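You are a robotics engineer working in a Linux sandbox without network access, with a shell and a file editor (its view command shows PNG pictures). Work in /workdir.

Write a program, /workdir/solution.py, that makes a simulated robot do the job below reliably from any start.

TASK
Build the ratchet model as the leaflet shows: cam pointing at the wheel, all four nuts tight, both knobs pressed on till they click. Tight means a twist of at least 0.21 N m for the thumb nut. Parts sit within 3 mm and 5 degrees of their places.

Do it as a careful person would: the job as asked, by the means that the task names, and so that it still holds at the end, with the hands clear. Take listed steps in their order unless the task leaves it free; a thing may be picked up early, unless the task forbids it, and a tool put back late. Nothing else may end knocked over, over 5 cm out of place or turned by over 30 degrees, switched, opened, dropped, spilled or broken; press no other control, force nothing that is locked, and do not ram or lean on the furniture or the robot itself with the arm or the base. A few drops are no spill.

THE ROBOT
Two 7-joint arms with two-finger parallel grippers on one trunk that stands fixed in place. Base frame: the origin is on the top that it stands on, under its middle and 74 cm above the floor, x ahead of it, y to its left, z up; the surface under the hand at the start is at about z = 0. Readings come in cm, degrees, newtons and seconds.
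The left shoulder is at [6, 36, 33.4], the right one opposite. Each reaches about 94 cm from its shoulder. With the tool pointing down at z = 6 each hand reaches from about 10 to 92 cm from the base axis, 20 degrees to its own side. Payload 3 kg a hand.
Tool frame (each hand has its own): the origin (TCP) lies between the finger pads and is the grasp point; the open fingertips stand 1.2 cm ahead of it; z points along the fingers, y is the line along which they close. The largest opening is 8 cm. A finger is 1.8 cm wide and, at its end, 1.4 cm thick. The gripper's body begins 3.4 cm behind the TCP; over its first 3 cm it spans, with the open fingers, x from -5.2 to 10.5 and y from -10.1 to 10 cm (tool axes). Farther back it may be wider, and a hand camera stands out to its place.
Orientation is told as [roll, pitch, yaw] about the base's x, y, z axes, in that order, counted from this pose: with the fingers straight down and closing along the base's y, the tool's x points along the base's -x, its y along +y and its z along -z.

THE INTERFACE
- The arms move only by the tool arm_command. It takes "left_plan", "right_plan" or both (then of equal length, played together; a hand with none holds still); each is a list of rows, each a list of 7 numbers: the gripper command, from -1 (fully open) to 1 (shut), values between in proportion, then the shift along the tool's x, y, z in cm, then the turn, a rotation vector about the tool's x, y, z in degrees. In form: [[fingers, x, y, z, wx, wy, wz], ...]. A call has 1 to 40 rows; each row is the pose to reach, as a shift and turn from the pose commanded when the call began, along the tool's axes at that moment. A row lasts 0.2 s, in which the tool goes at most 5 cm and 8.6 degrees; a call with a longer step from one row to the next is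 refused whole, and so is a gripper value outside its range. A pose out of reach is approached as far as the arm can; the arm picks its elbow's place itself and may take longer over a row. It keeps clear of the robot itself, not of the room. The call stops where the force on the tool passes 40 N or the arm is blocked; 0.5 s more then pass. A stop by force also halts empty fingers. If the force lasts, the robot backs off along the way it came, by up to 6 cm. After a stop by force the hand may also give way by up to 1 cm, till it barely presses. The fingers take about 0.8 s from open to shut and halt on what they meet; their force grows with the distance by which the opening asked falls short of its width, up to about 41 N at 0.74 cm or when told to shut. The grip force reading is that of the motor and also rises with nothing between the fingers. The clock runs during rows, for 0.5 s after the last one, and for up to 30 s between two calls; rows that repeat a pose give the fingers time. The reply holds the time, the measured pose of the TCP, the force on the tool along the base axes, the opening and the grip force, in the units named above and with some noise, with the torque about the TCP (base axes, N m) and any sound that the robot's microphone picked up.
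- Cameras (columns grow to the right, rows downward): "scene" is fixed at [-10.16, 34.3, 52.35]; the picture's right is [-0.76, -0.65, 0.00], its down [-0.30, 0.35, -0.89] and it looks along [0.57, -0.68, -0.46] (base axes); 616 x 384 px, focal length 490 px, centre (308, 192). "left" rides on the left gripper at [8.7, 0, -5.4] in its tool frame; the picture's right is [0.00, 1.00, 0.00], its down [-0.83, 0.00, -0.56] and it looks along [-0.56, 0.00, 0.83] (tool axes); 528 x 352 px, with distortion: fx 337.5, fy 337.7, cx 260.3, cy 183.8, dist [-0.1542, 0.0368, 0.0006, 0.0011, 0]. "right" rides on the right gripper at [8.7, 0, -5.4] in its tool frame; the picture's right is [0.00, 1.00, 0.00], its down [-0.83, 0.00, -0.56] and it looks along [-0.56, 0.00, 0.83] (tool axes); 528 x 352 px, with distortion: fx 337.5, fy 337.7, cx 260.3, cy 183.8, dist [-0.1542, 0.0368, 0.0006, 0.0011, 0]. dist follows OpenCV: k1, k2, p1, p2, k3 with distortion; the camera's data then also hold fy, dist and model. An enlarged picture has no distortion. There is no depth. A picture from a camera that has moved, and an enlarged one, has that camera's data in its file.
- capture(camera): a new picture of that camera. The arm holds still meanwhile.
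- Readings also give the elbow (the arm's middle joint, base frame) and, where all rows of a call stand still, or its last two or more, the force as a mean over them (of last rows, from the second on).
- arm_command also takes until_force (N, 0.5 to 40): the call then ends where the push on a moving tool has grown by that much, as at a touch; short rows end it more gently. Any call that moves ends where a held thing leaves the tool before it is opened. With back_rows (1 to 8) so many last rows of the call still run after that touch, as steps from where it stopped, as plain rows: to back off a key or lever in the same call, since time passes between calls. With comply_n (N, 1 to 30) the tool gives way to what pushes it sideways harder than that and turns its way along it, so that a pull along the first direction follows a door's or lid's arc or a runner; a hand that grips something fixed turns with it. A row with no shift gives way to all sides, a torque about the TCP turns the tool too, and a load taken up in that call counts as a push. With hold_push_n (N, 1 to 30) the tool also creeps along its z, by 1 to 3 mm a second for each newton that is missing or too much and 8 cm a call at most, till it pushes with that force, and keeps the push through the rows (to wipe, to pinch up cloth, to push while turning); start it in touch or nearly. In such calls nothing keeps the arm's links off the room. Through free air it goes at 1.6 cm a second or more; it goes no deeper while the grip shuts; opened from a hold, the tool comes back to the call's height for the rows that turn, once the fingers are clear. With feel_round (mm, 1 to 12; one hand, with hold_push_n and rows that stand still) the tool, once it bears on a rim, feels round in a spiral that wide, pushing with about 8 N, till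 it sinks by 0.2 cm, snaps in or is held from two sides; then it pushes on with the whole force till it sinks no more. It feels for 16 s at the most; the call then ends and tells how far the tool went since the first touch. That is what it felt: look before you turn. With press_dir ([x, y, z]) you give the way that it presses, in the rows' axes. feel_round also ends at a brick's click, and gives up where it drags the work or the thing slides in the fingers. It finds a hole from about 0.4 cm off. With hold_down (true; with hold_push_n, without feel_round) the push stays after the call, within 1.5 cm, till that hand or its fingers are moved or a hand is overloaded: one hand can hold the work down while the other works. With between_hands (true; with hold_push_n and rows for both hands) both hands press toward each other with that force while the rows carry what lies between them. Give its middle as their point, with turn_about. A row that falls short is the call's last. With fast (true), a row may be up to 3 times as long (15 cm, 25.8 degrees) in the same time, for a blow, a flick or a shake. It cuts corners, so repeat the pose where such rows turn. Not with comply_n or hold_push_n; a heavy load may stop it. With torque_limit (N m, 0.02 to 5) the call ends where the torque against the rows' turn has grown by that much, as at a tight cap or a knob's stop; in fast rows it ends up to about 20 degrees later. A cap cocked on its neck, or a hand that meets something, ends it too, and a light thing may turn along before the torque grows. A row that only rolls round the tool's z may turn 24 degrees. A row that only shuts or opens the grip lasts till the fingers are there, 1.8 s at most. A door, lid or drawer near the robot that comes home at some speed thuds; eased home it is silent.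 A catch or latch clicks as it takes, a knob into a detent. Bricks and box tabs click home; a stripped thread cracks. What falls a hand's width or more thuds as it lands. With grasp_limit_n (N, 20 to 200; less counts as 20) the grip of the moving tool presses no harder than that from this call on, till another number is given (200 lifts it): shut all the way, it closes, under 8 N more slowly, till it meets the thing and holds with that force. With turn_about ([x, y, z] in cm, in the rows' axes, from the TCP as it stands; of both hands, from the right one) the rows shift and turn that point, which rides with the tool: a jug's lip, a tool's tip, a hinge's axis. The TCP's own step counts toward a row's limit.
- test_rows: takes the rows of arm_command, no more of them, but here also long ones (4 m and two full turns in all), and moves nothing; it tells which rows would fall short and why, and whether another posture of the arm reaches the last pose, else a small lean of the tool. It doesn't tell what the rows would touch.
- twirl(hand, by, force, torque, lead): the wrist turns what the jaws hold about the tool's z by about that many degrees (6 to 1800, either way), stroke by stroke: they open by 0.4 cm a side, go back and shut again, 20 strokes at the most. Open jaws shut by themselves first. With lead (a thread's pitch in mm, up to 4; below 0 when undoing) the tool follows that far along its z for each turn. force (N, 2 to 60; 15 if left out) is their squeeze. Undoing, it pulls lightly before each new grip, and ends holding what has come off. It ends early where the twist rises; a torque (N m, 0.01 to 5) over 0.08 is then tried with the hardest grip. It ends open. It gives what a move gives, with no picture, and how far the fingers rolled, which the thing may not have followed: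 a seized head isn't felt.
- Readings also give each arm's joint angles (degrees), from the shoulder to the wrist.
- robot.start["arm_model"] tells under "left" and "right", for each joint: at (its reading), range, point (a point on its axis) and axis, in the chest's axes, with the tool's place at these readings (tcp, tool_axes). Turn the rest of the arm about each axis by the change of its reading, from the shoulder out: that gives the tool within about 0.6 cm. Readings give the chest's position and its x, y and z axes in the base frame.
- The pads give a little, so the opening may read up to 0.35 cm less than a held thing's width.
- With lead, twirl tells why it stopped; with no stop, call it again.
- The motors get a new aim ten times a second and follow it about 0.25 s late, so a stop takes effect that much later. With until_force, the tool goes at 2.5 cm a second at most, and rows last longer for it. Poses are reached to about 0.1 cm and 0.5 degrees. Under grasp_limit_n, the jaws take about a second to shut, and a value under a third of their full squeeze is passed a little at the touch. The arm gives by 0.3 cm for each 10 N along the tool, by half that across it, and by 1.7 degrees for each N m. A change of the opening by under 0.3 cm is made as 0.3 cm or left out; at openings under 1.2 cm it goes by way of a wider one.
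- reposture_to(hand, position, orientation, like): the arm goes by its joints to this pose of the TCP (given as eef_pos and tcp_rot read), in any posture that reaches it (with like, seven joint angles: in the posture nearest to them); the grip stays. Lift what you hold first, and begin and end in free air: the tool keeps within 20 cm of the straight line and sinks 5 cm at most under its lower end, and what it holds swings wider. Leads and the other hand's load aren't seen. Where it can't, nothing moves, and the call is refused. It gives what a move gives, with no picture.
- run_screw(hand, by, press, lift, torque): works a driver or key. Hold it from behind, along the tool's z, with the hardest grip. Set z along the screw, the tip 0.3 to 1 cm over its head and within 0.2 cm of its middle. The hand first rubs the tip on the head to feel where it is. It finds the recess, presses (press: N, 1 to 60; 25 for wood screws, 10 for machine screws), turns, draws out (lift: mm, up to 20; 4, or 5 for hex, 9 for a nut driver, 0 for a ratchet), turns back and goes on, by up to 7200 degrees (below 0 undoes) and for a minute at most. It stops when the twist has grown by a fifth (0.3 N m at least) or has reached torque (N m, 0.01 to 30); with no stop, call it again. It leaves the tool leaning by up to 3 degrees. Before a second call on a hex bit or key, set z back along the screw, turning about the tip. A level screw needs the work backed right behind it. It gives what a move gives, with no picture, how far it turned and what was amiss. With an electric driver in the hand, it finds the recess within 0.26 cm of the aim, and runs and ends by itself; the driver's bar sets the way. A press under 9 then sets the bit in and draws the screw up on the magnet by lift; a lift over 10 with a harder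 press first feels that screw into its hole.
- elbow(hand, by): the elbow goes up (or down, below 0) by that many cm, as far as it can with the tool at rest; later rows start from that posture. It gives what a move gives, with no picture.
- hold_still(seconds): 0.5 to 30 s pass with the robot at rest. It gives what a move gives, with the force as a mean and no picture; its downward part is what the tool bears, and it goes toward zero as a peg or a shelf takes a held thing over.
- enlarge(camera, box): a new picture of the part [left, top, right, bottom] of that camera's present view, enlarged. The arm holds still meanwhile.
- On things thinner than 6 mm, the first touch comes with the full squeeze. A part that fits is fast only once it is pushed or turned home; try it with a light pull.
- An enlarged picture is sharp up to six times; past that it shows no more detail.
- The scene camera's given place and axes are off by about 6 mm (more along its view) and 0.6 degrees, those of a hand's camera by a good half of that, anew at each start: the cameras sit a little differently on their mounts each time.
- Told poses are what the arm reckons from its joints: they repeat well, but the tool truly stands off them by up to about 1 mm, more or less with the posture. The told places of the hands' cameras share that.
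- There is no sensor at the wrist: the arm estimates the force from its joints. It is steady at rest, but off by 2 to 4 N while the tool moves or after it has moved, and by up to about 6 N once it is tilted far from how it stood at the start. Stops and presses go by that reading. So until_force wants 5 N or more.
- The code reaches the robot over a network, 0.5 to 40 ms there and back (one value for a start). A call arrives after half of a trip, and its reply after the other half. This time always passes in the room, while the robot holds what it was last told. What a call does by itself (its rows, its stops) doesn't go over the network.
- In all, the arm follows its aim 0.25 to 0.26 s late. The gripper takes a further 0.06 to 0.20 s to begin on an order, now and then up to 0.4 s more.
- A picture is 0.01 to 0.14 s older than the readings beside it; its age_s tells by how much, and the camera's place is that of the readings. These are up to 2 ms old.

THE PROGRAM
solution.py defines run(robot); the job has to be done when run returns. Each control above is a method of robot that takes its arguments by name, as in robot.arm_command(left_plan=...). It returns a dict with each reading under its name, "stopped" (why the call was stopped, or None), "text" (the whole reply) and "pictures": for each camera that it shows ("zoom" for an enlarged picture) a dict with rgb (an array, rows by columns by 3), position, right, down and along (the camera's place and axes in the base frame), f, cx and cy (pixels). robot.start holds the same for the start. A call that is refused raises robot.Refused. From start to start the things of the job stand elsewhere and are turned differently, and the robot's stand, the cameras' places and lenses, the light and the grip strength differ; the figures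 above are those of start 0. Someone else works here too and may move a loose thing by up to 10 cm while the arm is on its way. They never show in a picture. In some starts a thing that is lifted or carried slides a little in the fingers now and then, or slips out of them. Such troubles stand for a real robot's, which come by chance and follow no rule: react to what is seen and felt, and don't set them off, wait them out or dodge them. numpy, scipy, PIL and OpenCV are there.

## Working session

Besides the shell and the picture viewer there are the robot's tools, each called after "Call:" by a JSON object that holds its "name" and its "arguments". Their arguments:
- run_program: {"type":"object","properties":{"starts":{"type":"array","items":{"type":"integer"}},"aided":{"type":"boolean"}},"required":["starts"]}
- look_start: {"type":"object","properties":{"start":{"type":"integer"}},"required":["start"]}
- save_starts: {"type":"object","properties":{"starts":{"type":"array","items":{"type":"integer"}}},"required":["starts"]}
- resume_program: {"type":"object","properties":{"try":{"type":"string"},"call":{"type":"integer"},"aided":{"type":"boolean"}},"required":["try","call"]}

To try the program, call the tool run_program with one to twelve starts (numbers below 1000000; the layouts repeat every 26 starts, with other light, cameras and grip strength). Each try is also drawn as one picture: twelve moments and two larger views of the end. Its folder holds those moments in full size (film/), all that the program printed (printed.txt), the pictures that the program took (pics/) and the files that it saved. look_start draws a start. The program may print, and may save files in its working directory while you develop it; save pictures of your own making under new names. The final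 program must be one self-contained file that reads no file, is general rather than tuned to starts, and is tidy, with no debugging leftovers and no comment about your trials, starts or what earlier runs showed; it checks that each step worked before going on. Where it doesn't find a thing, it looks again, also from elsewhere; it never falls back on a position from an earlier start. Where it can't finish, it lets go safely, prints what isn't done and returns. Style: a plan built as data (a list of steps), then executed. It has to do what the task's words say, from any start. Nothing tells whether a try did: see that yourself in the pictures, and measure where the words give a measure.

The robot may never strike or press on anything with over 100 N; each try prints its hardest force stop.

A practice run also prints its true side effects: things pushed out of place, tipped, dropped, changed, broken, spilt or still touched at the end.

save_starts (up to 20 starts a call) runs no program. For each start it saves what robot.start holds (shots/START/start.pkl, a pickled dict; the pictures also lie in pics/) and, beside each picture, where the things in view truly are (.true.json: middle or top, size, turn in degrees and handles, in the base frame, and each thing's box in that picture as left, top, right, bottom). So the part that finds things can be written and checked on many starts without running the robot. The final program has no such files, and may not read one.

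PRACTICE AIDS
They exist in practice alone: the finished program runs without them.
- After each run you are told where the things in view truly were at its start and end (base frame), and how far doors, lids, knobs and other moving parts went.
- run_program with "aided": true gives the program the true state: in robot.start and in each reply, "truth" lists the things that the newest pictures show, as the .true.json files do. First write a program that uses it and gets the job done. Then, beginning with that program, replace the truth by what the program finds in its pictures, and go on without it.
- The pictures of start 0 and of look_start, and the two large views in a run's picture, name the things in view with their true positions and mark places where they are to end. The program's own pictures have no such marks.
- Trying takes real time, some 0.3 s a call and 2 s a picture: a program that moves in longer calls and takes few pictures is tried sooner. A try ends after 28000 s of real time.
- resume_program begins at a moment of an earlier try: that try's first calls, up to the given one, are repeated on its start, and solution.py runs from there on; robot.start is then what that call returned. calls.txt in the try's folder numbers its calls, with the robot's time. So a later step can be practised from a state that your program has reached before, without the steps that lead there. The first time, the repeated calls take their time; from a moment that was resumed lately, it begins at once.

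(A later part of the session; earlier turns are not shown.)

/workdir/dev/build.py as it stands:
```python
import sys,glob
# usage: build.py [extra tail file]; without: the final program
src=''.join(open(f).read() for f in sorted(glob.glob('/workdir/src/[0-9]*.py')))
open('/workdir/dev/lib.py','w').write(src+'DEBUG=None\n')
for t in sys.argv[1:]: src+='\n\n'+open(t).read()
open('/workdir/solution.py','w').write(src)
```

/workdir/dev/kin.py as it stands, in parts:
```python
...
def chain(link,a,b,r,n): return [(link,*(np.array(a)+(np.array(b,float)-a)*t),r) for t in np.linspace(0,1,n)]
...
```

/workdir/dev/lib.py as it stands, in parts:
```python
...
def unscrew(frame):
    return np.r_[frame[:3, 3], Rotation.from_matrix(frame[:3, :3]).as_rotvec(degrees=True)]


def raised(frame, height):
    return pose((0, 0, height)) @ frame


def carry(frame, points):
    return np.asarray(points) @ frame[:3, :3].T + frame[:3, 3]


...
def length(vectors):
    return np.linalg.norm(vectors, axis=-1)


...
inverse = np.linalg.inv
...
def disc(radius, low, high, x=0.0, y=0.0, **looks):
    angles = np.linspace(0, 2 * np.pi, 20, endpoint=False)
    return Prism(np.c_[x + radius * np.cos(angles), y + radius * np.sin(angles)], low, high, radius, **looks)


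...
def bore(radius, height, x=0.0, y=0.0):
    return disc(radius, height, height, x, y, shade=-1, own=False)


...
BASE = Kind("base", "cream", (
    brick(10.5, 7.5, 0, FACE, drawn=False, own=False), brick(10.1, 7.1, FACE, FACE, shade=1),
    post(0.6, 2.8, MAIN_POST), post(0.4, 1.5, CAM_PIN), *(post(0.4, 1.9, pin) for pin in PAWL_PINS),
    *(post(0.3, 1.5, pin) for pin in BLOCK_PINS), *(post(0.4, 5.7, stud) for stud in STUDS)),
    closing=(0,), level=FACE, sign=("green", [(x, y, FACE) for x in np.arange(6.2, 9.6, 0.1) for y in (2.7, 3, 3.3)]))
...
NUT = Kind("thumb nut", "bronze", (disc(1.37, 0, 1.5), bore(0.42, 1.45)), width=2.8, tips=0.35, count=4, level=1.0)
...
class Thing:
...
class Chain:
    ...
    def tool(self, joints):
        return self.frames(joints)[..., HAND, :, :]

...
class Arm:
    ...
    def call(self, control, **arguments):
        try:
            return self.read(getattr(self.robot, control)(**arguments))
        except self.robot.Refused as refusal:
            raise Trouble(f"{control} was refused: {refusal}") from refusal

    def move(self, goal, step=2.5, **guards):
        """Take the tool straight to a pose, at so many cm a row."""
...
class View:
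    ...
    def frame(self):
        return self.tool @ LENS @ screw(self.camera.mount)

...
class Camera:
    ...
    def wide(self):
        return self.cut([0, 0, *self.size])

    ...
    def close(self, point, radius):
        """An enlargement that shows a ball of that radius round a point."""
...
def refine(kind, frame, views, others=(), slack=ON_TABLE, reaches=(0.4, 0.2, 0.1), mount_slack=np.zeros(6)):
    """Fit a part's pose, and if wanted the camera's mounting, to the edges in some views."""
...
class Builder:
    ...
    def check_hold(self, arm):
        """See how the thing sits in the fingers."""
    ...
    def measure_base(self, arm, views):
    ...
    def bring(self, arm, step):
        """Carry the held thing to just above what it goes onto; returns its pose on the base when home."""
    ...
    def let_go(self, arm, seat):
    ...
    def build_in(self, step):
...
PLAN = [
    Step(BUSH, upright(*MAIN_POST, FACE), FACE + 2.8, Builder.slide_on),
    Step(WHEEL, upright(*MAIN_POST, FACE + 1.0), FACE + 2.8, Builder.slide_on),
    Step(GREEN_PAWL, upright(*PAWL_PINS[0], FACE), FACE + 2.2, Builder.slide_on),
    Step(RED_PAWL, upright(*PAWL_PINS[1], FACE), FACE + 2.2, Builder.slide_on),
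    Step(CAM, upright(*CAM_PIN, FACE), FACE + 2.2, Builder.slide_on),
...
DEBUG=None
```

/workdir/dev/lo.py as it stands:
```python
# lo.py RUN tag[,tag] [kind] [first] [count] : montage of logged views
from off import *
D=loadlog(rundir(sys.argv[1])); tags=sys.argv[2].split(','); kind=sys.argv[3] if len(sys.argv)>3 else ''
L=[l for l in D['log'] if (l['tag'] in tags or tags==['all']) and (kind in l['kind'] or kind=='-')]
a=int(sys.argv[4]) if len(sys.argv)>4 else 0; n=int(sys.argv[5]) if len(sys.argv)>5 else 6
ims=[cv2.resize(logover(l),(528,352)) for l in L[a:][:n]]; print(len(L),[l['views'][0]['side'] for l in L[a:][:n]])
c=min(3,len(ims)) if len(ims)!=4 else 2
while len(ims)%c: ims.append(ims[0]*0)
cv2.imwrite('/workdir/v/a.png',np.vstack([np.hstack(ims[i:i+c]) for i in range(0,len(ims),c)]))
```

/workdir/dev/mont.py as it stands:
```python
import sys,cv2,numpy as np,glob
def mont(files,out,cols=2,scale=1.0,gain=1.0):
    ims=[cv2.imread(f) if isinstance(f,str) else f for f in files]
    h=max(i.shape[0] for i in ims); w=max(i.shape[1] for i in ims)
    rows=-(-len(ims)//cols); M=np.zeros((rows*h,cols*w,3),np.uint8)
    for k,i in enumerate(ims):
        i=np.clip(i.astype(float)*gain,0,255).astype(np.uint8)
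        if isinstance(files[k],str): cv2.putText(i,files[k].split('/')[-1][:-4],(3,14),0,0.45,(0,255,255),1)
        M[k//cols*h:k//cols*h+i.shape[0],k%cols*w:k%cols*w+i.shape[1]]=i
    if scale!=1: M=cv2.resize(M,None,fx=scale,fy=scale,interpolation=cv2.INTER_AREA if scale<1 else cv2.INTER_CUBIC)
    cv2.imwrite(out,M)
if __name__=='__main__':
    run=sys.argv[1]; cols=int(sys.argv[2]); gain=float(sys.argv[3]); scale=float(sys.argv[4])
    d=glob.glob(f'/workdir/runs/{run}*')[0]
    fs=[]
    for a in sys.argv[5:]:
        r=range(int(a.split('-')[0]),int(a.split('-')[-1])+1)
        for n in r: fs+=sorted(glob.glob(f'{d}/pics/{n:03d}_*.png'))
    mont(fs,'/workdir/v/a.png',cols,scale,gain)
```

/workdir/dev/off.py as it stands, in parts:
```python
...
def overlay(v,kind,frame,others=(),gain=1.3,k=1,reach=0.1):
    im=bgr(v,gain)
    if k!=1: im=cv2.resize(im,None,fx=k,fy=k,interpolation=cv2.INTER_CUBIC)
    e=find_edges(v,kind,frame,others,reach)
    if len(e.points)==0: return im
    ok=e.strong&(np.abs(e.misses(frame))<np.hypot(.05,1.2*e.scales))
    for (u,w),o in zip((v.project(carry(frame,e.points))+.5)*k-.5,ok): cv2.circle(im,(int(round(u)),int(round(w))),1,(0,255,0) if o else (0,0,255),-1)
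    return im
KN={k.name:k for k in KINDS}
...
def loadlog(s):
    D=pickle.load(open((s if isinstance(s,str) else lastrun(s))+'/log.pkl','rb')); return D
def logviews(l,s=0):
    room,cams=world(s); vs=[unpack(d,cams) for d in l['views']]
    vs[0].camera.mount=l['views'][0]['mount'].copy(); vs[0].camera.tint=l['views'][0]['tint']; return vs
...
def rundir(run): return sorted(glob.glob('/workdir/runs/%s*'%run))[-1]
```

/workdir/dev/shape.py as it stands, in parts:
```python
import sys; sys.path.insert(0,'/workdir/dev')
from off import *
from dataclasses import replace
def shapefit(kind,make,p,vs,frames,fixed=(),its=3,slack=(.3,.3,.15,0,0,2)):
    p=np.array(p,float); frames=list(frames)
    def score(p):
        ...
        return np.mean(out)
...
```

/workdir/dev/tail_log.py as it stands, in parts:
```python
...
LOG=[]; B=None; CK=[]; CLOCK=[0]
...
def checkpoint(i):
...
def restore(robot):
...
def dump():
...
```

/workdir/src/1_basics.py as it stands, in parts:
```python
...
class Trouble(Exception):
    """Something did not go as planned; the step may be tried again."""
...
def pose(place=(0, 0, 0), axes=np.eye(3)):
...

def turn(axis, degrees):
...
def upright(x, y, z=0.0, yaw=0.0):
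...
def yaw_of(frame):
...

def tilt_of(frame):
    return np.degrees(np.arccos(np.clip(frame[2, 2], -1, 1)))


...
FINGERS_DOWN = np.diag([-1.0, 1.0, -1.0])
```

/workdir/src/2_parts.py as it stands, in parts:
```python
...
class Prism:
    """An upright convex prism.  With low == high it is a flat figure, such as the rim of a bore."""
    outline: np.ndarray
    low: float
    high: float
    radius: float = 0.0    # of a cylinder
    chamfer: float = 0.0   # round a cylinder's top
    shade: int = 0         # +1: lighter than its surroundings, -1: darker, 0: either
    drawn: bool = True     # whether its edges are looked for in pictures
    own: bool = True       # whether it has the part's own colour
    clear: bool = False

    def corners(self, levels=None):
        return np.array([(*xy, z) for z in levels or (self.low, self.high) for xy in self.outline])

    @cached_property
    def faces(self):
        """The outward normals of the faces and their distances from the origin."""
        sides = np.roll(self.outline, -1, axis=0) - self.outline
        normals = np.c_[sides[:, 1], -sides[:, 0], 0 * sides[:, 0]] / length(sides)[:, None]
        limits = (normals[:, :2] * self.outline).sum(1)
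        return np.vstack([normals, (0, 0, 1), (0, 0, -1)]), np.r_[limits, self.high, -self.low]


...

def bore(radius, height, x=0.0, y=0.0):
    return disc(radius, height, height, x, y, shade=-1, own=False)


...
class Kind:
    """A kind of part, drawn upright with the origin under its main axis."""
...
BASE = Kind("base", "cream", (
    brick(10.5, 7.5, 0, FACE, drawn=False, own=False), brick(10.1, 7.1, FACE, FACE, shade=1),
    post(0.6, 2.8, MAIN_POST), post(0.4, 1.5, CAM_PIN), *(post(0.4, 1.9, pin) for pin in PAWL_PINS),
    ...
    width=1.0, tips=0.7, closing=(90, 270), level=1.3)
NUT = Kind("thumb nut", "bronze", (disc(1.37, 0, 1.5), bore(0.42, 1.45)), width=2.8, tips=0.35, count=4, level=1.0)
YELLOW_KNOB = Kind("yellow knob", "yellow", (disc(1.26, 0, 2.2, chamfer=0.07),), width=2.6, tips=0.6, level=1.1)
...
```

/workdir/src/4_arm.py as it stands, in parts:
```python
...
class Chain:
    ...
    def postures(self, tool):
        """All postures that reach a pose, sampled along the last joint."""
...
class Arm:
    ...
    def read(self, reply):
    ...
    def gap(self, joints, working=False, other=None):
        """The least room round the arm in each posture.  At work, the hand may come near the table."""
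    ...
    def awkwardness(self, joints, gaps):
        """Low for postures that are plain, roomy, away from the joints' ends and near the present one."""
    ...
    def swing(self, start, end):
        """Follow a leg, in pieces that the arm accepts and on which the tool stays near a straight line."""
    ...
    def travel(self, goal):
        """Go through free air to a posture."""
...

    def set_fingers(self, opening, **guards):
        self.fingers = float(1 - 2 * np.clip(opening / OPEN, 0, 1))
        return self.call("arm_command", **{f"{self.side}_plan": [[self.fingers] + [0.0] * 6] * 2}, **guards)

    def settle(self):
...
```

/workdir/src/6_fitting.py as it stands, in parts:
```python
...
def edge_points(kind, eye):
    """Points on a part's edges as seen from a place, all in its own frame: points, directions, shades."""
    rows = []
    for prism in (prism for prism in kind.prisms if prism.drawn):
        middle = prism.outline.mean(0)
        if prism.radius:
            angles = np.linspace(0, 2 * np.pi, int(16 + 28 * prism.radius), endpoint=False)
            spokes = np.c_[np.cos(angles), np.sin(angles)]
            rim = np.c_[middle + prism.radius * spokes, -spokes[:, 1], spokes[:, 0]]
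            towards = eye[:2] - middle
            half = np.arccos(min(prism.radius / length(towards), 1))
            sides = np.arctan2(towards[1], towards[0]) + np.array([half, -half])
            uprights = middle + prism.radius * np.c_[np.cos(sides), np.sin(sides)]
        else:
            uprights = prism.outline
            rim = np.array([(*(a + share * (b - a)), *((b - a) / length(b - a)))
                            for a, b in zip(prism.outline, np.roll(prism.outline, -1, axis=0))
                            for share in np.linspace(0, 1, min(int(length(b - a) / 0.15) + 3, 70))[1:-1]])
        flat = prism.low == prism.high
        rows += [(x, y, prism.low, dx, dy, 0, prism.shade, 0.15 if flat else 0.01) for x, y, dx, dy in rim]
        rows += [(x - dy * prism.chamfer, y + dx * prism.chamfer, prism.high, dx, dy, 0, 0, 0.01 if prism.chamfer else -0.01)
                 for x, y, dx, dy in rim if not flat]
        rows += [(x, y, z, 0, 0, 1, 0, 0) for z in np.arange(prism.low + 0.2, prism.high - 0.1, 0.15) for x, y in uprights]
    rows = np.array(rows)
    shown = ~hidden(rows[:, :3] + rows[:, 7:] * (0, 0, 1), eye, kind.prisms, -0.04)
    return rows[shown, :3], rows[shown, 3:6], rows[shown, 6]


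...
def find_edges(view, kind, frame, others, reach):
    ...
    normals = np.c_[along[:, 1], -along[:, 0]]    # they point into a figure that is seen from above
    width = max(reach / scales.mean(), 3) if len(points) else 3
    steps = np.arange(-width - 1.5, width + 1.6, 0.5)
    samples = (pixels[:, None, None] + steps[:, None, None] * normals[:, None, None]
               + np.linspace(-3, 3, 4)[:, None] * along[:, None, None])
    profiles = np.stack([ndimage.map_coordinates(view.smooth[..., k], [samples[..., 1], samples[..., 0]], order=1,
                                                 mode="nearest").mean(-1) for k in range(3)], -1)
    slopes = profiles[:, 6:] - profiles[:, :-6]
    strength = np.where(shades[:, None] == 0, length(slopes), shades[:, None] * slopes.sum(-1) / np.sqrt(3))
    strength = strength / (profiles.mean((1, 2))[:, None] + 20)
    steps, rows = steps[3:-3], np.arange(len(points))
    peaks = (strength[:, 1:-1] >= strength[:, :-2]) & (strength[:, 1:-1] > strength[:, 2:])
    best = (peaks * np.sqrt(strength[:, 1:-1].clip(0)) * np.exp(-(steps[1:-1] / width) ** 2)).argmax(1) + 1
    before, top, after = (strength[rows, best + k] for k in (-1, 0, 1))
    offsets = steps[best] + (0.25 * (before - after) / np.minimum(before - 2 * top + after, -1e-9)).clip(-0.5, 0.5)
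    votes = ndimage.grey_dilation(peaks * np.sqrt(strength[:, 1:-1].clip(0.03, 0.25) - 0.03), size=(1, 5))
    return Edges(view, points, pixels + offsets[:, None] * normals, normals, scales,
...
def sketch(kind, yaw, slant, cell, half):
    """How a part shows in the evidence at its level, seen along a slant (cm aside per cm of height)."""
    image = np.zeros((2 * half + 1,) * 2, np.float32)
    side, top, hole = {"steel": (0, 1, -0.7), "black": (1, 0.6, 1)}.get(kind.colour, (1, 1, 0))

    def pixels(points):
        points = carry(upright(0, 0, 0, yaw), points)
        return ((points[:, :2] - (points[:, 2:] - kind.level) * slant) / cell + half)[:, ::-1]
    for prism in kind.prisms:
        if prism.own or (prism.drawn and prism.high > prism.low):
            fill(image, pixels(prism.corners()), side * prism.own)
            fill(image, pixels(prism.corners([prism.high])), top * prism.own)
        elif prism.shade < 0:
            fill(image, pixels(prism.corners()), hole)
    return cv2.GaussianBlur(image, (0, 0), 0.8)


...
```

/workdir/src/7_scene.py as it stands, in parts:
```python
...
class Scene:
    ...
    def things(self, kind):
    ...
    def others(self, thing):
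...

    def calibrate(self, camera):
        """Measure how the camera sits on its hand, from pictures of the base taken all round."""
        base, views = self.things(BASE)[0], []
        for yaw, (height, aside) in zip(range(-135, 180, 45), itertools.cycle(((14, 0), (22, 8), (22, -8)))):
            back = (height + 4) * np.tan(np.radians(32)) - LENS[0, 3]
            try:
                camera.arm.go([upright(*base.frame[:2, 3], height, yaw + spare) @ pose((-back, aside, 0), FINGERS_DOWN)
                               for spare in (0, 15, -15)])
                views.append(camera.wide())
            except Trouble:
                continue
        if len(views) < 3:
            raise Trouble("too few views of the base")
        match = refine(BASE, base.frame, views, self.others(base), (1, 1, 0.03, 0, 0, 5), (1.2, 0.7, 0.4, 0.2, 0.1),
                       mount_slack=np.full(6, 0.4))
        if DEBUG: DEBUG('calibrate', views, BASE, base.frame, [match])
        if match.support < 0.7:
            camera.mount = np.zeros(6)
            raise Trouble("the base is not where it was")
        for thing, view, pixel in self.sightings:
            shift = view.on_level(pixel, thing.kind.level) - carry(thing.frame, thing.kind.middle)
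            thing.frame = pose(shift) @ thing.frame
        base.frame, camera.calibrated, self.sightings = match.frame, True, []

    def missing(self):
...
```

Call:
{"name": "resume_program", "arguments": {"try": "029_start7", "call": 467}}

```text
start 7: the program ran to its end; ended at 602 s after 39 calls; force stops 0; side effects: none; picture: runs/031_start7/film.png
truly, at the start (base frame, cm): ratchet model base middle [30.5, -10.0, 3.7], turned -91.0 degrees; wide bronze bush middle [20.0, -26.0, 0.5], turned 1.0 degrees; toothed ratchet wheel middle [18.9, 9.6, 2.5], turned -116.0 degrees; green model pawl middle [32.1, -34.5, 1.1], turned -17.0 degrees; red model pawl middle [49.4, -37.2, 1.1], turned -95.0 degrees; yellow selector cam middle [27.6, 26.4, 2.9], turned -44.0 degrees; black spring block middle [17.6, -3.6, 1.1], turned -136.0 degrees; black spring block middle [11.6, -15.3, 1.1], turned 71.0 degrees; cover spacer middle [39.8, -40.1, 1.9], turned -46.0 degrees; cover spacer middle [42.2, -20.1, 1.9], turned -131.0 degrees; cover spacer middle [43.3, -9.1, 1.9], turned -157.0 degrees; cover spacer middle [26.8, -25.6, 1.9], turned -16.0 degrees; clear model cover middle [43.0, 14.5, 1.2], turned -94.0 degrees; thumb nut middle [43.9, -30.0, 0.8], turned -27.0 degrees; thumb nut middle [24.8, -34.6, 0.8], turned -146.0 degrees; thumb nut middle [36.3, -27.6, 0.8], turned 66.0 degrees
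truly, at the end (base frame, cm): ratchet model base middle [30.5, -10.0, 3.7], turned -91.0 degrees; toothed ratchet wheel middle [30.6, -6.3, 5.1], turned 131.0 degrees; green model pawl middle [33.4, -12.7, 2.7], turned -92.0 degrees; red model pawl middle [27.4, -12.6, 2.7], turned -91.0 degrees; yellow selector cam middle [30.4, -12.5, 4.5], turned -91.0 degrees; black spring block middle [17.6, -3.6, 1.1], turned -136.0 degrees; black spring block middle [11.6, -15.3, 1.1], turned 71.0 degrees; cover spacer middle [24.2, -18.9, 3.5], turned 174.0 degrees; cover spacer middle [24.7, -0.9, 3.5], turned 50.0 degrees; cover spacer middle [36.2, -19.2, 3.5], turned -53.0 degrees; cover spacer middle [36.7, -1.2, 3.5], turned -17.0 degrees; clear model cover middle [30.4, -10.1, 6.6], turned -91.0 degrees; thumb nut middle [49.3, 26.2, 1.4], turned -89.0 degrees; thumb nut middle [24.8, -34.6, 0.8], turned -146.0 degrees; thumb nut middle [36.3, -27.6, 0.8], turned 66.0 degrees; big purple knob middle [43.9, -3.2, 1.6], turned -62.0 degrees
restored 029 540.4 540.0 2.3000000000000007
  right width 2.71 cost 5 support 0.80 0.80 z -0.00
   hold [ 0.2  -0.01 -0.05 -0.  ] 0.75
   hold [ 0.02 -0.01 -0.01 -0.02] 0.81
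   base [ 0.24  0.   -0.01 -0.    0.   -0.08] 0.82 0.56
   hold [ 0.02 -0.02 -0.02  0.01] 0.79
   base [-0.    0.    0.04  0.06 -0.02 -0.09] 0.82 0.56
down [-0.    0.03  1.44 -0.04  0.14  0.29] F [-0.8 -0.1  0.7] T [-0.01, -0.23, 0.06] w 2.71 t 564.7 right joints allow a turn about the tool's z of: [210.0, -120.0] | stopped in row 4 (right hand): the force on the tool changed by as much as was asked; the commanded pose now lies on the row's line, as far along as the tool got
still [-0.    0.02  1.44  0.16 -0.32  0.29] F [-0.5  0.   1.2] T [0.11, -0.2, 0.05] w 2.71 t 565.8 
twirl [-0.02 -0.09  1.15 -0.07 -0.44 -9.91] F [0.2 1.1 3. ] T [-0.13, 0.02, -0.01] w 0.04 t 587.6 fingers rolled: 190.0 | strokes: 2 | stopped: the grip shut on nothing
twirl [-0.02 -0.09  1.15 -0.07 -0.44 -9.91] F [0.2 1.2 3. ] T [-0.13, 0.03, -0.02] w 0.04 t 589.7 fingers rolled: 0.0 | strokes: 0 | stopped: the jaws are shut, and hold nothing
twirl [-0.02 -0.09  1.15 -0.07 -0.44 -9.91] F [0.3 1.2 2.9] T [-0.13, 0.04, -0.01] w 0.04 t 591.8 fingers rolled: 0.0 | strokes: 0 | stopped: the jaws are shut, and hold nothing
twirl [-0.02 -0.09  1.15 -0.07 -0.44 -9.91] F [0.4 1.1 3. ] T [-0.12, 0.04, -0.02] w 0.04 t 593.9 fingers rolled: 0.0 | strokes: 0 | stopped: the jaws are shut, and hold nothing
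twirl [-0.02 -0.09  1.15 -0.07 -0.44 -9.91] F [0.3 1.1 2.9] T [-0.13, 0.04, -0.01] w 0.04 t 595.9 fingers rolled: 0.0 | strokes: 0 | stopped: the jaws are shut, and hold nothing
   base [ 0.04 -0.02  0.02  0.01  0.01  0.13] 0.80 0.75
   placed [-0.08 -0.03  0.38  0.07] 0.37
== step 13 thumb nut clock 601.6
```

```bash
cd /workdir/dev; python3 lo.py 031 all - 0 9
```

```text
15 ['right', 'right', 'right', 'right', 'right', 'right', 'right', 'right', 'right']
```

View /workdir/v/a.png

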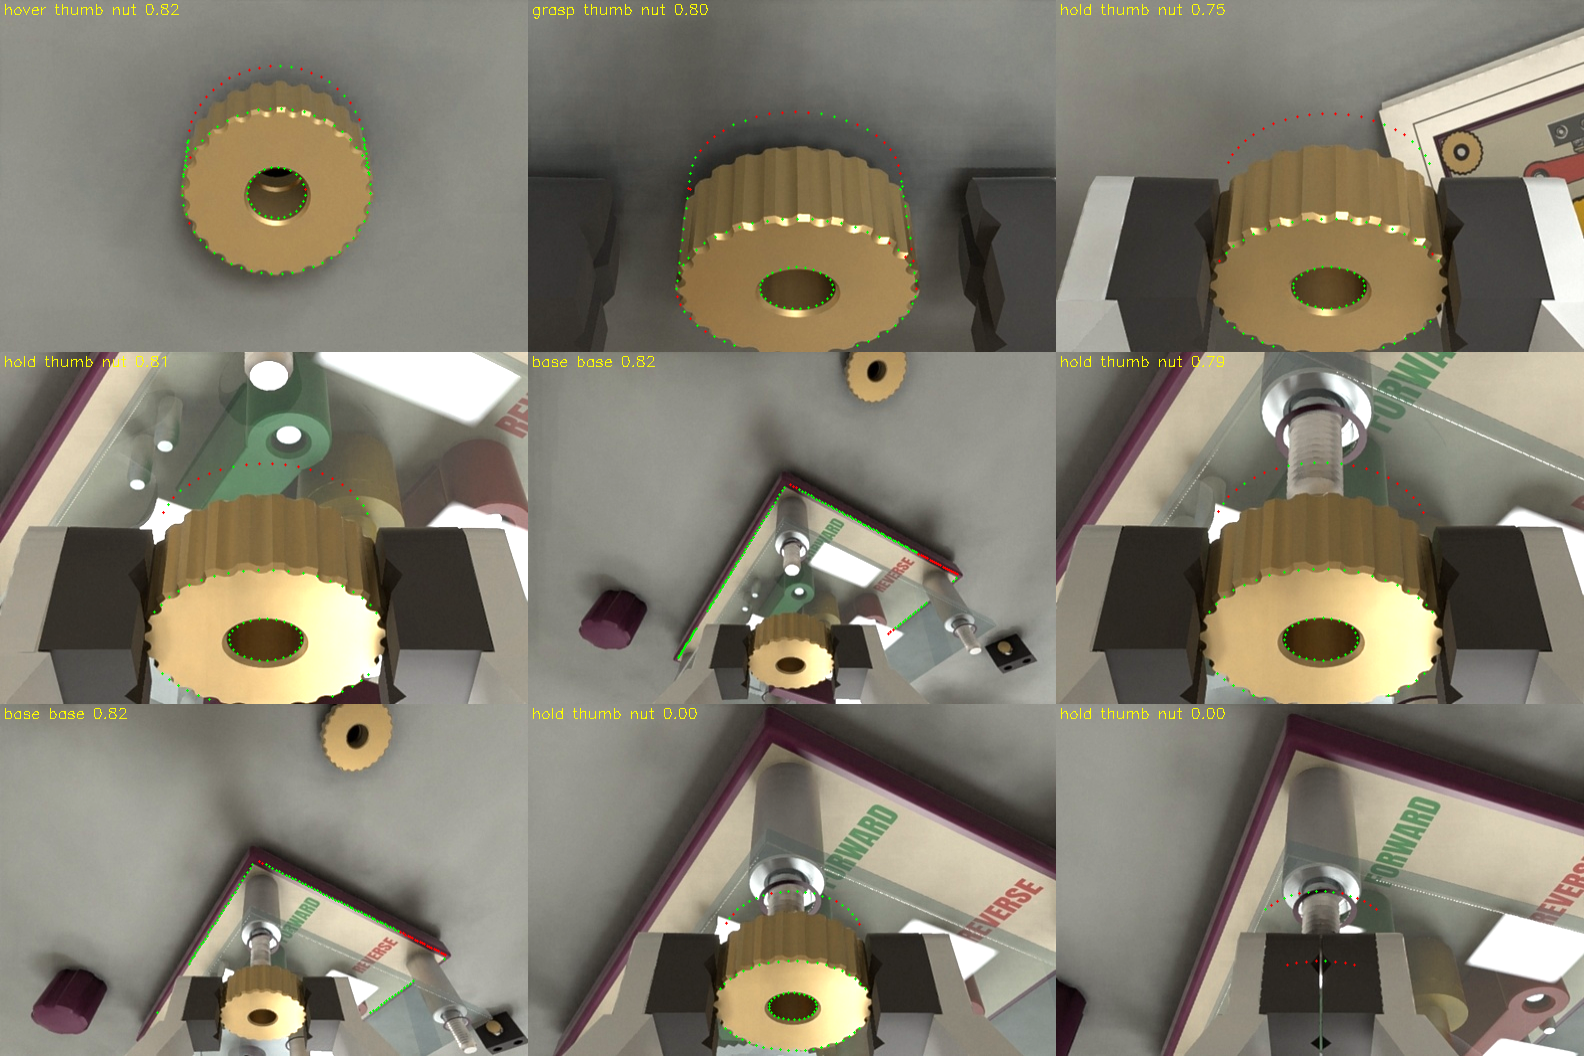

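```bash
cd /workdir; python3 - <<'E'
p='src/7_scene.py'; s=open(p).read()
i=s.index("    def calibrate("); j=s.index("        if DEBUG: DEBUG('calibrate'")
s=s[:i]+'''    def calibrate(self, camera):
        """Measure how the camera sits on its hand, from pictures of the base taken while only the wrist turns."""
        arm, base, views = camera.arm, self.things(BASE)[0], []
        sweep = np.linspace(-145, 145, 6)
        for lean, height in itertools.product((0, 15, 30, 45), (17, 21)):
            tools = [upright(*base.frame[:2, 3], 0, yaw) @ pose(axes=turn("y", lean)) @ pose((0, 0, height), FINGERS_DOWN)
                     for yaw in range(0, 360, 30)]
            joints = np.vstack([arm.chain.postures(tool) for tool in tools])[::5, None].repeat(len(sweep), 1)
            joints[..., 6] = sweep
            gaps = arm.gap(joints).min(1) if len(joints) else np.zeros(0)
            if (gaps > 2).any():
                break
        else:
            raise Trouble("no room to look at the base")
        for posture in joints[np.argmin(arm.awkwardness(joints[:, 0], gaps) + 1000 * (gaps <= 2))]:
            if views:
                arm.spin(posture[6] - arm.joints[6])
            else:
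                arm.travel(posture)
            arm.settle()
            views.append(camera.wide())
        match = refine(BASE, base.frame, views, self.others(base), (1, 1, 0.03, 0.15, 0.15, 5),
                       (1.2, 0.7, 0.4, 0.2, 0.1), mount_slack=np.full(6, 0.4))
'''+s[j:]
s=s.replace("base.frame, camera.calibrated, self.sightings = match.frame, True, []","base.frame, camera.calibrated, self.sightings = levelled(match.frame), True, []")
open(p,'w').write(s)
p='src/1_basics.py'; s=open(p).read()
s=s.replace('''def tilt_of(''','''def levelled(frame):
    return upright(*frame[:3, 3], yaw_of(frame))


def tilt_of(''')
open(p,'w').write(s)
p='src/4_arm.py'; s=open(p).read()
s=s.replace('''    def set_fingers(''','''    def spin(self, degrees):
        """Turn the last joint alone."""
        joints = self.joints + np.eye(7)[6] * degrees
        self.swing(self.joints, joints)

    def set_fingers(''')
open(p,'w').write(s)
E
cat > dev/t2.py <<'E'
from shape import *
L=loadlog(rundir('031'))['log']; vs=logviews(L[1]); cam=vs[0].camera; cam.mount=np.array([0.05,-0.05,0.15,-0.1,-0.33,0.19])
k,fr=shapefit(NUT,lambda r,lo,hi,b,bz:(disc(r,lo,hi),bore(b,bz)),[1.39,.52,1.46,.42,1.45],vs,[L[1]['frame']]*2,fixed=(2,),its=4)
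print([f[:3,3] for f in fr]); m=refine(k,fr[1],vs,slack=(1,1,.5,0,0,1),reaches=(.2,.1)); print(m.frame[:3,3],m.support)
E
python3 dev/build.py; cd dev; python3 t2.py
```

```text
thumb nut [1.39 0.54 1.46 0.44 1.45] score 0.78 sup [0.98 0.98] z [-0.23 -0.06]
[array([ 43.95, -29.88,  -0.23]), array([ 43.89, -29.81,  -0.06])]
[ 43.89 -29.83  -0.07] 0.9224137931034483
```

```bash
cd /workdir; python3 - <<'E'
p='src/2_parts.py'; s=open(p).read()
s=s.replace('''NUT = Kind("thumb nut", "bronze", (disc(1.37, 0, 1.5), bore(0.42, 1.45)), width=2.8, tips=0.35, count=4, level=1.0)''',
'''NUT = Kind("thumb nut", "bronze", (disc(1.39, 0.54, 1.46), disc(0.8, 0, 0.54, drawn=False), bore(0.44, 1.45)),
           width=2.8, tips=0.35, count=4, level=1.0)''')
open(p,'w').write(s)
E
cat > dev/tail_p.py <<'E'
def brief(r,side):
    return ' | '.join(l for l in r['text'].split('\n') if not re.match(r'(left_|right_|chest|clock|right joints)',l))[:200]
import re
def screw_on(self,arm,step):
    seat=self.bring(arm,step); home=self.base.frame@seat
    def st(tag,r): print(tag,unscrew(inverse(home)@arm.tool@arm.grip)[[0,1,2,5]].round(2),'F',arm.force,'T',r[arm.side+'_torque'][2],'w',arm.width,'q7 %.0f'%arm.joints[6],brief(r,arm.side))
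    print('grip',arm.grip[:3,3])
    arm.move(raised(arm.tool,1)); arm.spin(-150-arm.joints[6]); arm.settle(); self.check_hold(arm); self.measure_base(arm,[arm.camera.wide()])
    seat=pose(seat[:3,3],(inverse(self.base.frame)@levelled(arm.load.frame))[:3,:3]); home=self.base.frame@seat
    arm.move(raised(home,2)@inverse(arm.grip)); print('grip',arm.grip[:3,3])
    r=arm.move(raised(home,-0.3)@inverse(arm.grip),step=.2,until_force=6); st('down',r); st('still',arm.settle())
    checkpoint(50)
    for i in range(5):
        rows=[[1,0,0,0,0,0,20*k] for k in (1,2,3,3)]
        r=arm.call('arm_command',**{arm.side+'_plan':rows},hold_push_n=5); st('turn',r)
    DEBUG('hold',[arm.camera.close(carry(arm.load.frame,NUT.middle),3)],NUT,arm.load.frame,[])
    r=arm.move(raised(arm.tool,.5),step=.1,until_force=6); st('pull',r); st('still',arm.settle())
def run(robot):
    global B
    B,first=restore(robot)
    try:
        B.scene.calibrate(B.arms[0].camera); print(B.arms[0].camera.mount, LOG[-1]['matches'][0][2])
        PLAN[12].method=screw_on; B.build_in(PLAN[12]); checkpoint(13)
    except Exception: print(traceback.format_exc()[-500:])
    dump()
E
python3 dev/build.py dev/tail_log.py dev/tail_p.py
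```

```text
(no output)
```

Call:
{"name": "resume_program", "arguments": {"try": "029_start7", "call": 467}}

```text
start 7: the program ran to its end; ended at 608 s after 56 calls; force stops 0; side effects: rm nut0 is still touched; picture: runs/032_start7/film.png
truly, at the start (base frame, cm): ratchet model base middle [30.5, -10.0, 3.7], turned -91.0 degrees; wide bronze bush middle [20.0, -26.0, 0.5], turned 1.0 degrees; toothed ratchet wheel middle [18.9, 9.6, 2.5], turned -116.0 degrees; green model pawl middle [32.1, -34.5, 1.1], turned -17.0 degrees; red model pawl middle [49.4, -37.2, 1.1], turned -95.0 degrees; yellow selector cam middle [27.6, 26.4, 2.9], turned -44.0 degrees; black spring block middle [17.6, -3.6, 1.1], turned -136.0 degrees; black spring block middle [11.6, -15.3, 1.1], turned 71.0 degrees; cover spacer middle [39.8, -40.1, 1.9], turned -46.0 degrees; cover spacer middle [42.2, -20.1, 1.9], turned -131.0 degrees; cover spacer middle [43.3, -9.1, 1.9], turned -157.0 degrees; cover spacer middle [26.8, -25.6, 1.9], turned -16.0 degrees; clear model cover middle [43.0, 14.5, 1.2], turned -94.0 degrees; thumb nut middle [43.9, -30.0, 0.8], turned -27.0 degrees; thumb nut middle [24.8, -34.6, 0.8], turned -146.0 degrees; thumb nut middle [36.3, -27.6, 0.8], turned 66.0 degrees
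truly, at the end (base frame, cm): ratchet model base middle [30.5, -10.1, 3.7], turned -91.0 degrees; toothed ratchet wheel middle [30.6, -6.3, 5.1], turned 131.0 degrees; green model pawl middle [33.5, -12.8, 2.7], turned -92.0 degrees; red model pawl middle [27.4, -12.6, 2.7], turned -91.0 degrees; yellow selector cam middle [30.4, -12.5, 4.5], turned -91.0 degrees; black spring block middle [17.6, -3.6, 1.1], turned -136.0 degrees; black spring block middle [11.6, -15.3, 1.1], turned 71.0 degrees; cover spacer middle [24.2, -18.9, 3.5], turned 174.0 degrees; cover spacer middle [24.7, -0.9, 3.5], turned 50.0 degrees; cover spacer middle [36.2, -19.2, 3.5], turned -53.0 degrees; cover spacer middle [36.7, -1.2, 3.5], turned -17.0 degrees; clear model cover middle [30.4, -10.1, 6.6], turned -91.0 degrees; thumb nut middle [36.2, -19.2, 7.3], turned -70.0 degrees; thumb nut middle [24.8, -34.6, 0.8], turned -146.0 degrees; thumb nut middle [36.3, -27.6, 0.8], turned 66.0 degrees; thumb nut middle [33.1, -45.5, 0.8], turned 2.0 degrees
restored 029 540.4 540.0 2.3000000000000007
[-0.09 -0.04  0.11 -0.11 -0.06  0.11] 0.9680851063829787
  right width 2.73 cost 6 support 0.96 0.95 z -0.03
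   hold [-0.01  0.02  0.   -0.01] 0.99
   hold [ 0.03 -0.02 -0.01  0.03] 0.92
   base [ 0.19 -0.02  0.09 -0.04 -0.01 -0.11] 0.83 0.58
   hold [ 0.01 -0.01 -0.01 -0.09] 0.92
   base [-0.01 -0.   -0.04 -0.05  0.03  0.02] 0.83 0.58
grip [-0.05 -0.05  1.59]
   hold [-0.03  0.01  0.02  0.01] 0.99
   base [-0.22 -0.04 -0.09  0.04  0.01  0.07] 1.00 0.39
grip [-0.01 -0.05  1.58]
down [ 0.04 -0.06  0.92  0.  ] F [ 0.2  1.3 -2.1] T 0.06 w 2.73 q7 -150 stopped in row 7 (right hand): the force on the tool changed by as much as was asked; the commanded pose now lies on the row's line, as far along as the tool got
still [ 0.04 -0.06  0.92  0.  ] F [-3.7  3.   1. ] T 0.03 w 2.73 q7 -150 
== step 50  clock 596.9
turn [ -0.04  -0.04   0.89 -59.9 ] F [-5.7  1.3  5.4] T 0.12 w 2.73 q7 -90 
turn [  -0.08    0.04    0.88 -119.7 ] F [-5.3  5.   5.2] T 0.0 w 2.73 q7 -32 
turn [  -0.04    0.1     0.85 -179.9 ] F [1.  2.4 4.1] T 0.15 w 2.73 q7 28 
turn [  0.02   0.09   0.81 120.3 ] F [-0.4 -0.3  0.9] T 0.17 w 2.73 q7 87 
turn [ 0.06  0.01  0.79 59.8 ] F [-0.6 -1.   2.4] T 0.03 w 2.73 q7 148 
pull [ 0.06  0.02  0.79 60.  ] F [-0.2 -0.2  1.1] T 0.03 w 2.73 q7 148 stopped in row 4 (right hand): the force on the tool changed by as much as was asked; the commanded pose now lies on the row's line, as far along as the tool got
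still [ 0.06  0.02  0.79 59.9 ] F [-0.4 -0.5  0.5] T 0.05 w 2.73 q7 148 
== step 13 thumb nut clock 607.7
```

```bash
cd /workdir/dev; cat > t2.py <<'E'
from off import *
L=[l for l in loadlog(rundir('032'))['log'] if l['tag']=='base']
ims=[]
for l in (L[0],L[2]):
    vs=logviews(l); oth=[Thing(KN[n],f) for n,f in l['things'] if n!='base']
    ims.append(overlay(vs[-1],BASE,L[2]['matches'][0][1],oth,1.0,3)[300:1056,200:1400])
cv2.imwrite('/workdir/v/a.png',np.vstack(ims))
E
python3 t2.py
```

```text
(no output)
```

View /workdir/v/a.png

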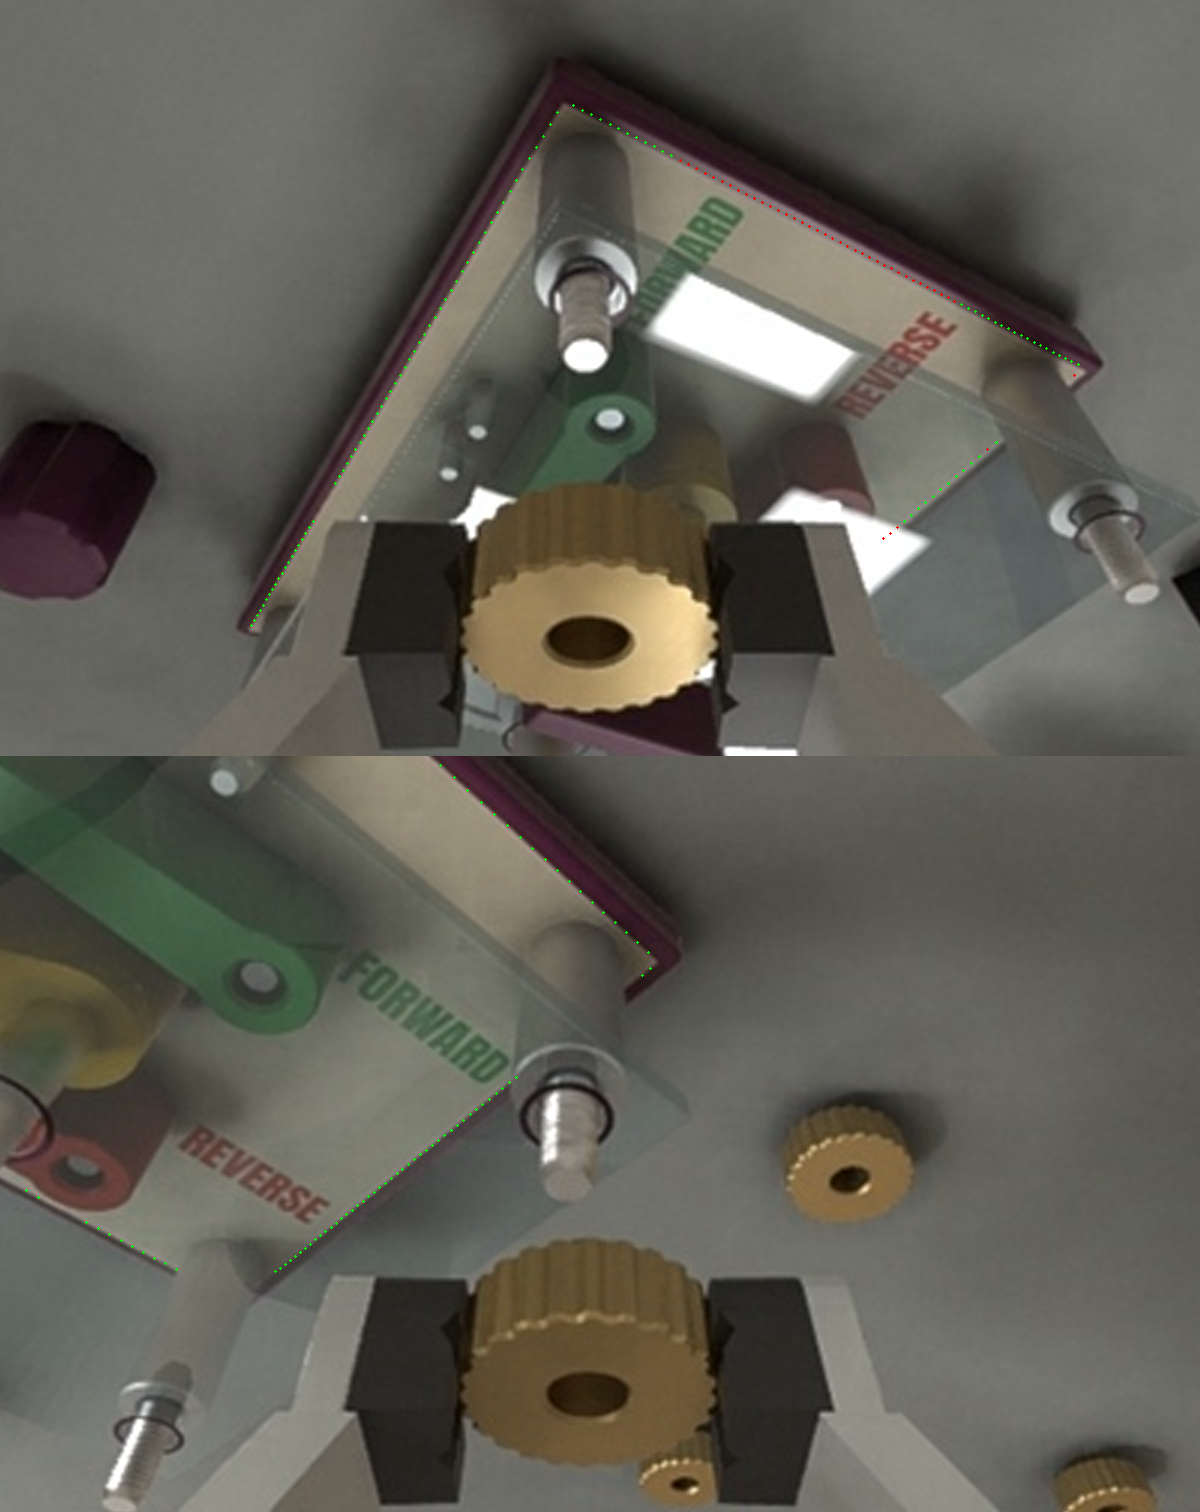

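```bash
cd /workdir; python3 - <<'E'
p='src/2_parts.py'; s=open(p).read()
s=s.replace("    shade: int = 0         # +1: lighter than its surroundings, -1: darker, 0: either\n","    shade: tuple = (0, 0, 0)    # how its red, green and blue differ from what is round it, if that is known\n")
s=s.replace("shade=-1, own=False","shade=DARKER, own=False").replace("shade=1)","shade=YELLOWER)")
s=s.replace("def bore(","DARKER, YELLOWER = (-0.58, -0.58, -0.58), (0, 2.2, -2.0)\n\n\ndef bore(")
open(p,'w').write(s)
p='src/6_fitting.py'; s=open(p).read()
s=s.replace("rows += [(x, y, prism.low, dx, dy, 0, prism.shade, 0.15 if flat else 0.01) for x, y, dx, dy in rim]","rows += [(x, y, prism.low, dx, dy, 0, *prism.shade, 0.15 if flat else 0.01) for x, y, dx, dy in rim]")
s=s.replace("prism.high, dx, dy, 0, 0, 0.01 if","prism.high, dx, dy, 0, 0, 0, 0, 0.01 if")
s=s.replace("rows += [(x, y, z, 0, 0, 1, 0, 0) for z","rows += [(x, y, z, 0, 0, 1, 0, 0, 0, 0) for z")
s=s.replace("rows[:, 7:] * (0, 0, 1)","rows[:, 9:] * (0, 0, 1)").replace("rows[shown, 3:6], rows[shown, 6]","rows[shown, 3:6], rows[shown, 6:9]")
s=s.replace("np.where(shades[:, None] == 0, length(slopes), shades[:, None] * slopes.sum(-1) / np.sqrt(3))","np.where(shades.any(1)[:, None], (slopes * shades[:, None]).sum(-1), length(slopes))")
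s=s.replace("elif prism.shade < 0:","elif prism.shade == DARKER:")
open(p,'w').write(s)
E
python3 dev/build.py; cat > dev/t2.py <<'E'
from off import *
for run in ('032','031','029'):
  L=[l for l in loadlog(rundir(run))['log'] if l['tag']=='base'][:5]
  for l in L:
    vs=logviews(l); oth=[Thing(KN[n],f) for n,f in l['things'] if n!='base']
    m=refine(BASE,l['frame'],vs,oth,(0.5, 0.5, 0.08, 0.1, 0.1, 2)); o=l['matches'][0]
    print(run,o[1][:3,3],'%.2f %.2f'%(yaw_of(o[1]),o[2]),m.frame[:3,3],'%.2f %.2f'%(yaw_of(m.frame),m.support))
from dataclasses import replace
l=loadlog(rundir('020'))['log'][0]; vs=logviews(l); cam=vs[0].camera
oth=[Thing(KN[n],f) for n,f in l['things'] if n!='base']; fr=l['frame'].copy(); fr[2,3]=0; cam.mount=np.zeros(6)
m=refine(BASE,fr,vs,oth,(1,1,.5,.1,.1,5),(1.0,.5,.2,.1),mount_slack=np.full(6,.4)); print(m.frame[:3,3],cam.mount,m.support)
E
cd dev; python3 t2.py; cd ..; cat > dev/tail_p.py <<'E'
def brief(r,side):
    return ' | '.join(l for l in r['text'].split('\n') if not re.match(r'(left_|right_|chest|clock|right joints)',l))[:300]
import re
def press_on(self,arm,step):
    seat=self.bring(arm,step); home=self.base.frame@seat
    def st(tag,r): print(tag,unscrew(inverse(home)@arm.tool@arm.grip)[[0,1,2,5]].round(2),'F',arm.force,brief(r,arm.side))
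    r=arm.move(raised(home,-0.3)@inverse(arm.grip),step=.2,until_force=6); st('down',r)
    for i in range(6):
        r=arm.move(raised(arm.tool,-.2*(i+1)),step=.1); st('push',r)
    self.check_hold(arm)
    self.let_go(arm,seat)
def run(robot):
    global B
    B,first=restore(robot); arm=B.arms[0]; z0=arm.tool[2,3]
    def st(tag,r): print(tag,'dz %.2f'%(arm.tool[2,3]-z0),'F',arm.force,'T',r[arm.side+'_torque'][2],'w',arm.width,'q7 %.0f'%arm.joints[6],r['clock'],brief(r,arm.side))
    try:
        for by in (720,1800,360):
            t=time.time(); r=arm.call('twirl',hand=arm.side,by=by,torque=0.3,lead=1.5); st('twirl %.0fs'%(time.time()-t),r)
        arm.fingers=1-2*arm.width/8; arm.move(raised(arm.tool,7))
        n=min(B.scene.things(NUT),key=lambda t:-t.frame[2,3]); n.seat=PLAN[12].seat; n.frame=B.base.frame@n.seat
        for i in (16,17):
            checkpoint(i); PLAN[i].method=press_on; B.build_in(PLAN[i])
    except Exception: print(traceback.format_exc()[-500:])
    dump()
E
python3 dev/build.py dev/tail_log.py dev/tail_p.py; tail -1 runs/032_start7/calls.txt
```

```text
032 [ 30.34 -10.26   0.11] -91.40 0.83 [ 30.33 -10.05   0.09] -91.30 0.97
032 [ 30.34 -10.25   0.07] -91.38 0.83 [ 30.34 -10.03   0.06] -91.29 0.92
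032 [ 30.31 -10.02  -0.02] -91.31 1.00 [ 30.31 -10.01  -0.03] -91.29 1.00
031 [ 30.34 -10.28   0.01] -91.25 0.82 [ 30.33 -10.08  -0.01] -91.17 0.95
031 [ 30.34 -10.28   0.06] -91.34 0.82 [ 30.33 -10.08   0.03] -91.28 0.92
031 [ 30.32 -10.32   0.07] -91.21 0.80 [ 30.3  -10.1   -0.03] -91.10 0.88
029 [ 30.4  -10.08   0.04] -91.52 0.86 [ 30.38 -10.05  -0.01] -91.46 1.00
029 [ 30.33 -10.07   0.03] -91.22 0.81 [ 30.33 -10.05  -0.01] -91.28 0.97
029 [ 30.35 -10.18   0.03] -91.22 1.00 [ 30.33 -10.12  -0.04] -91.18 1.00
029 [ 30.33 -10.07   0.02] -91.16 1.00 [ 30.32 -10.06   0.01] -91.17 1.00
029 [ 30.32 -10.06   0.01] -91.17 1.00 [ 30.32 -10.05   0.  ] -91.20 1.00
[ 30.36 -10.08  -0.  ] [ 0.04 -0.01  0.09 -0.03 -0.32  0.21] 0.9741340865170209
523 607.7 s hold_still
```

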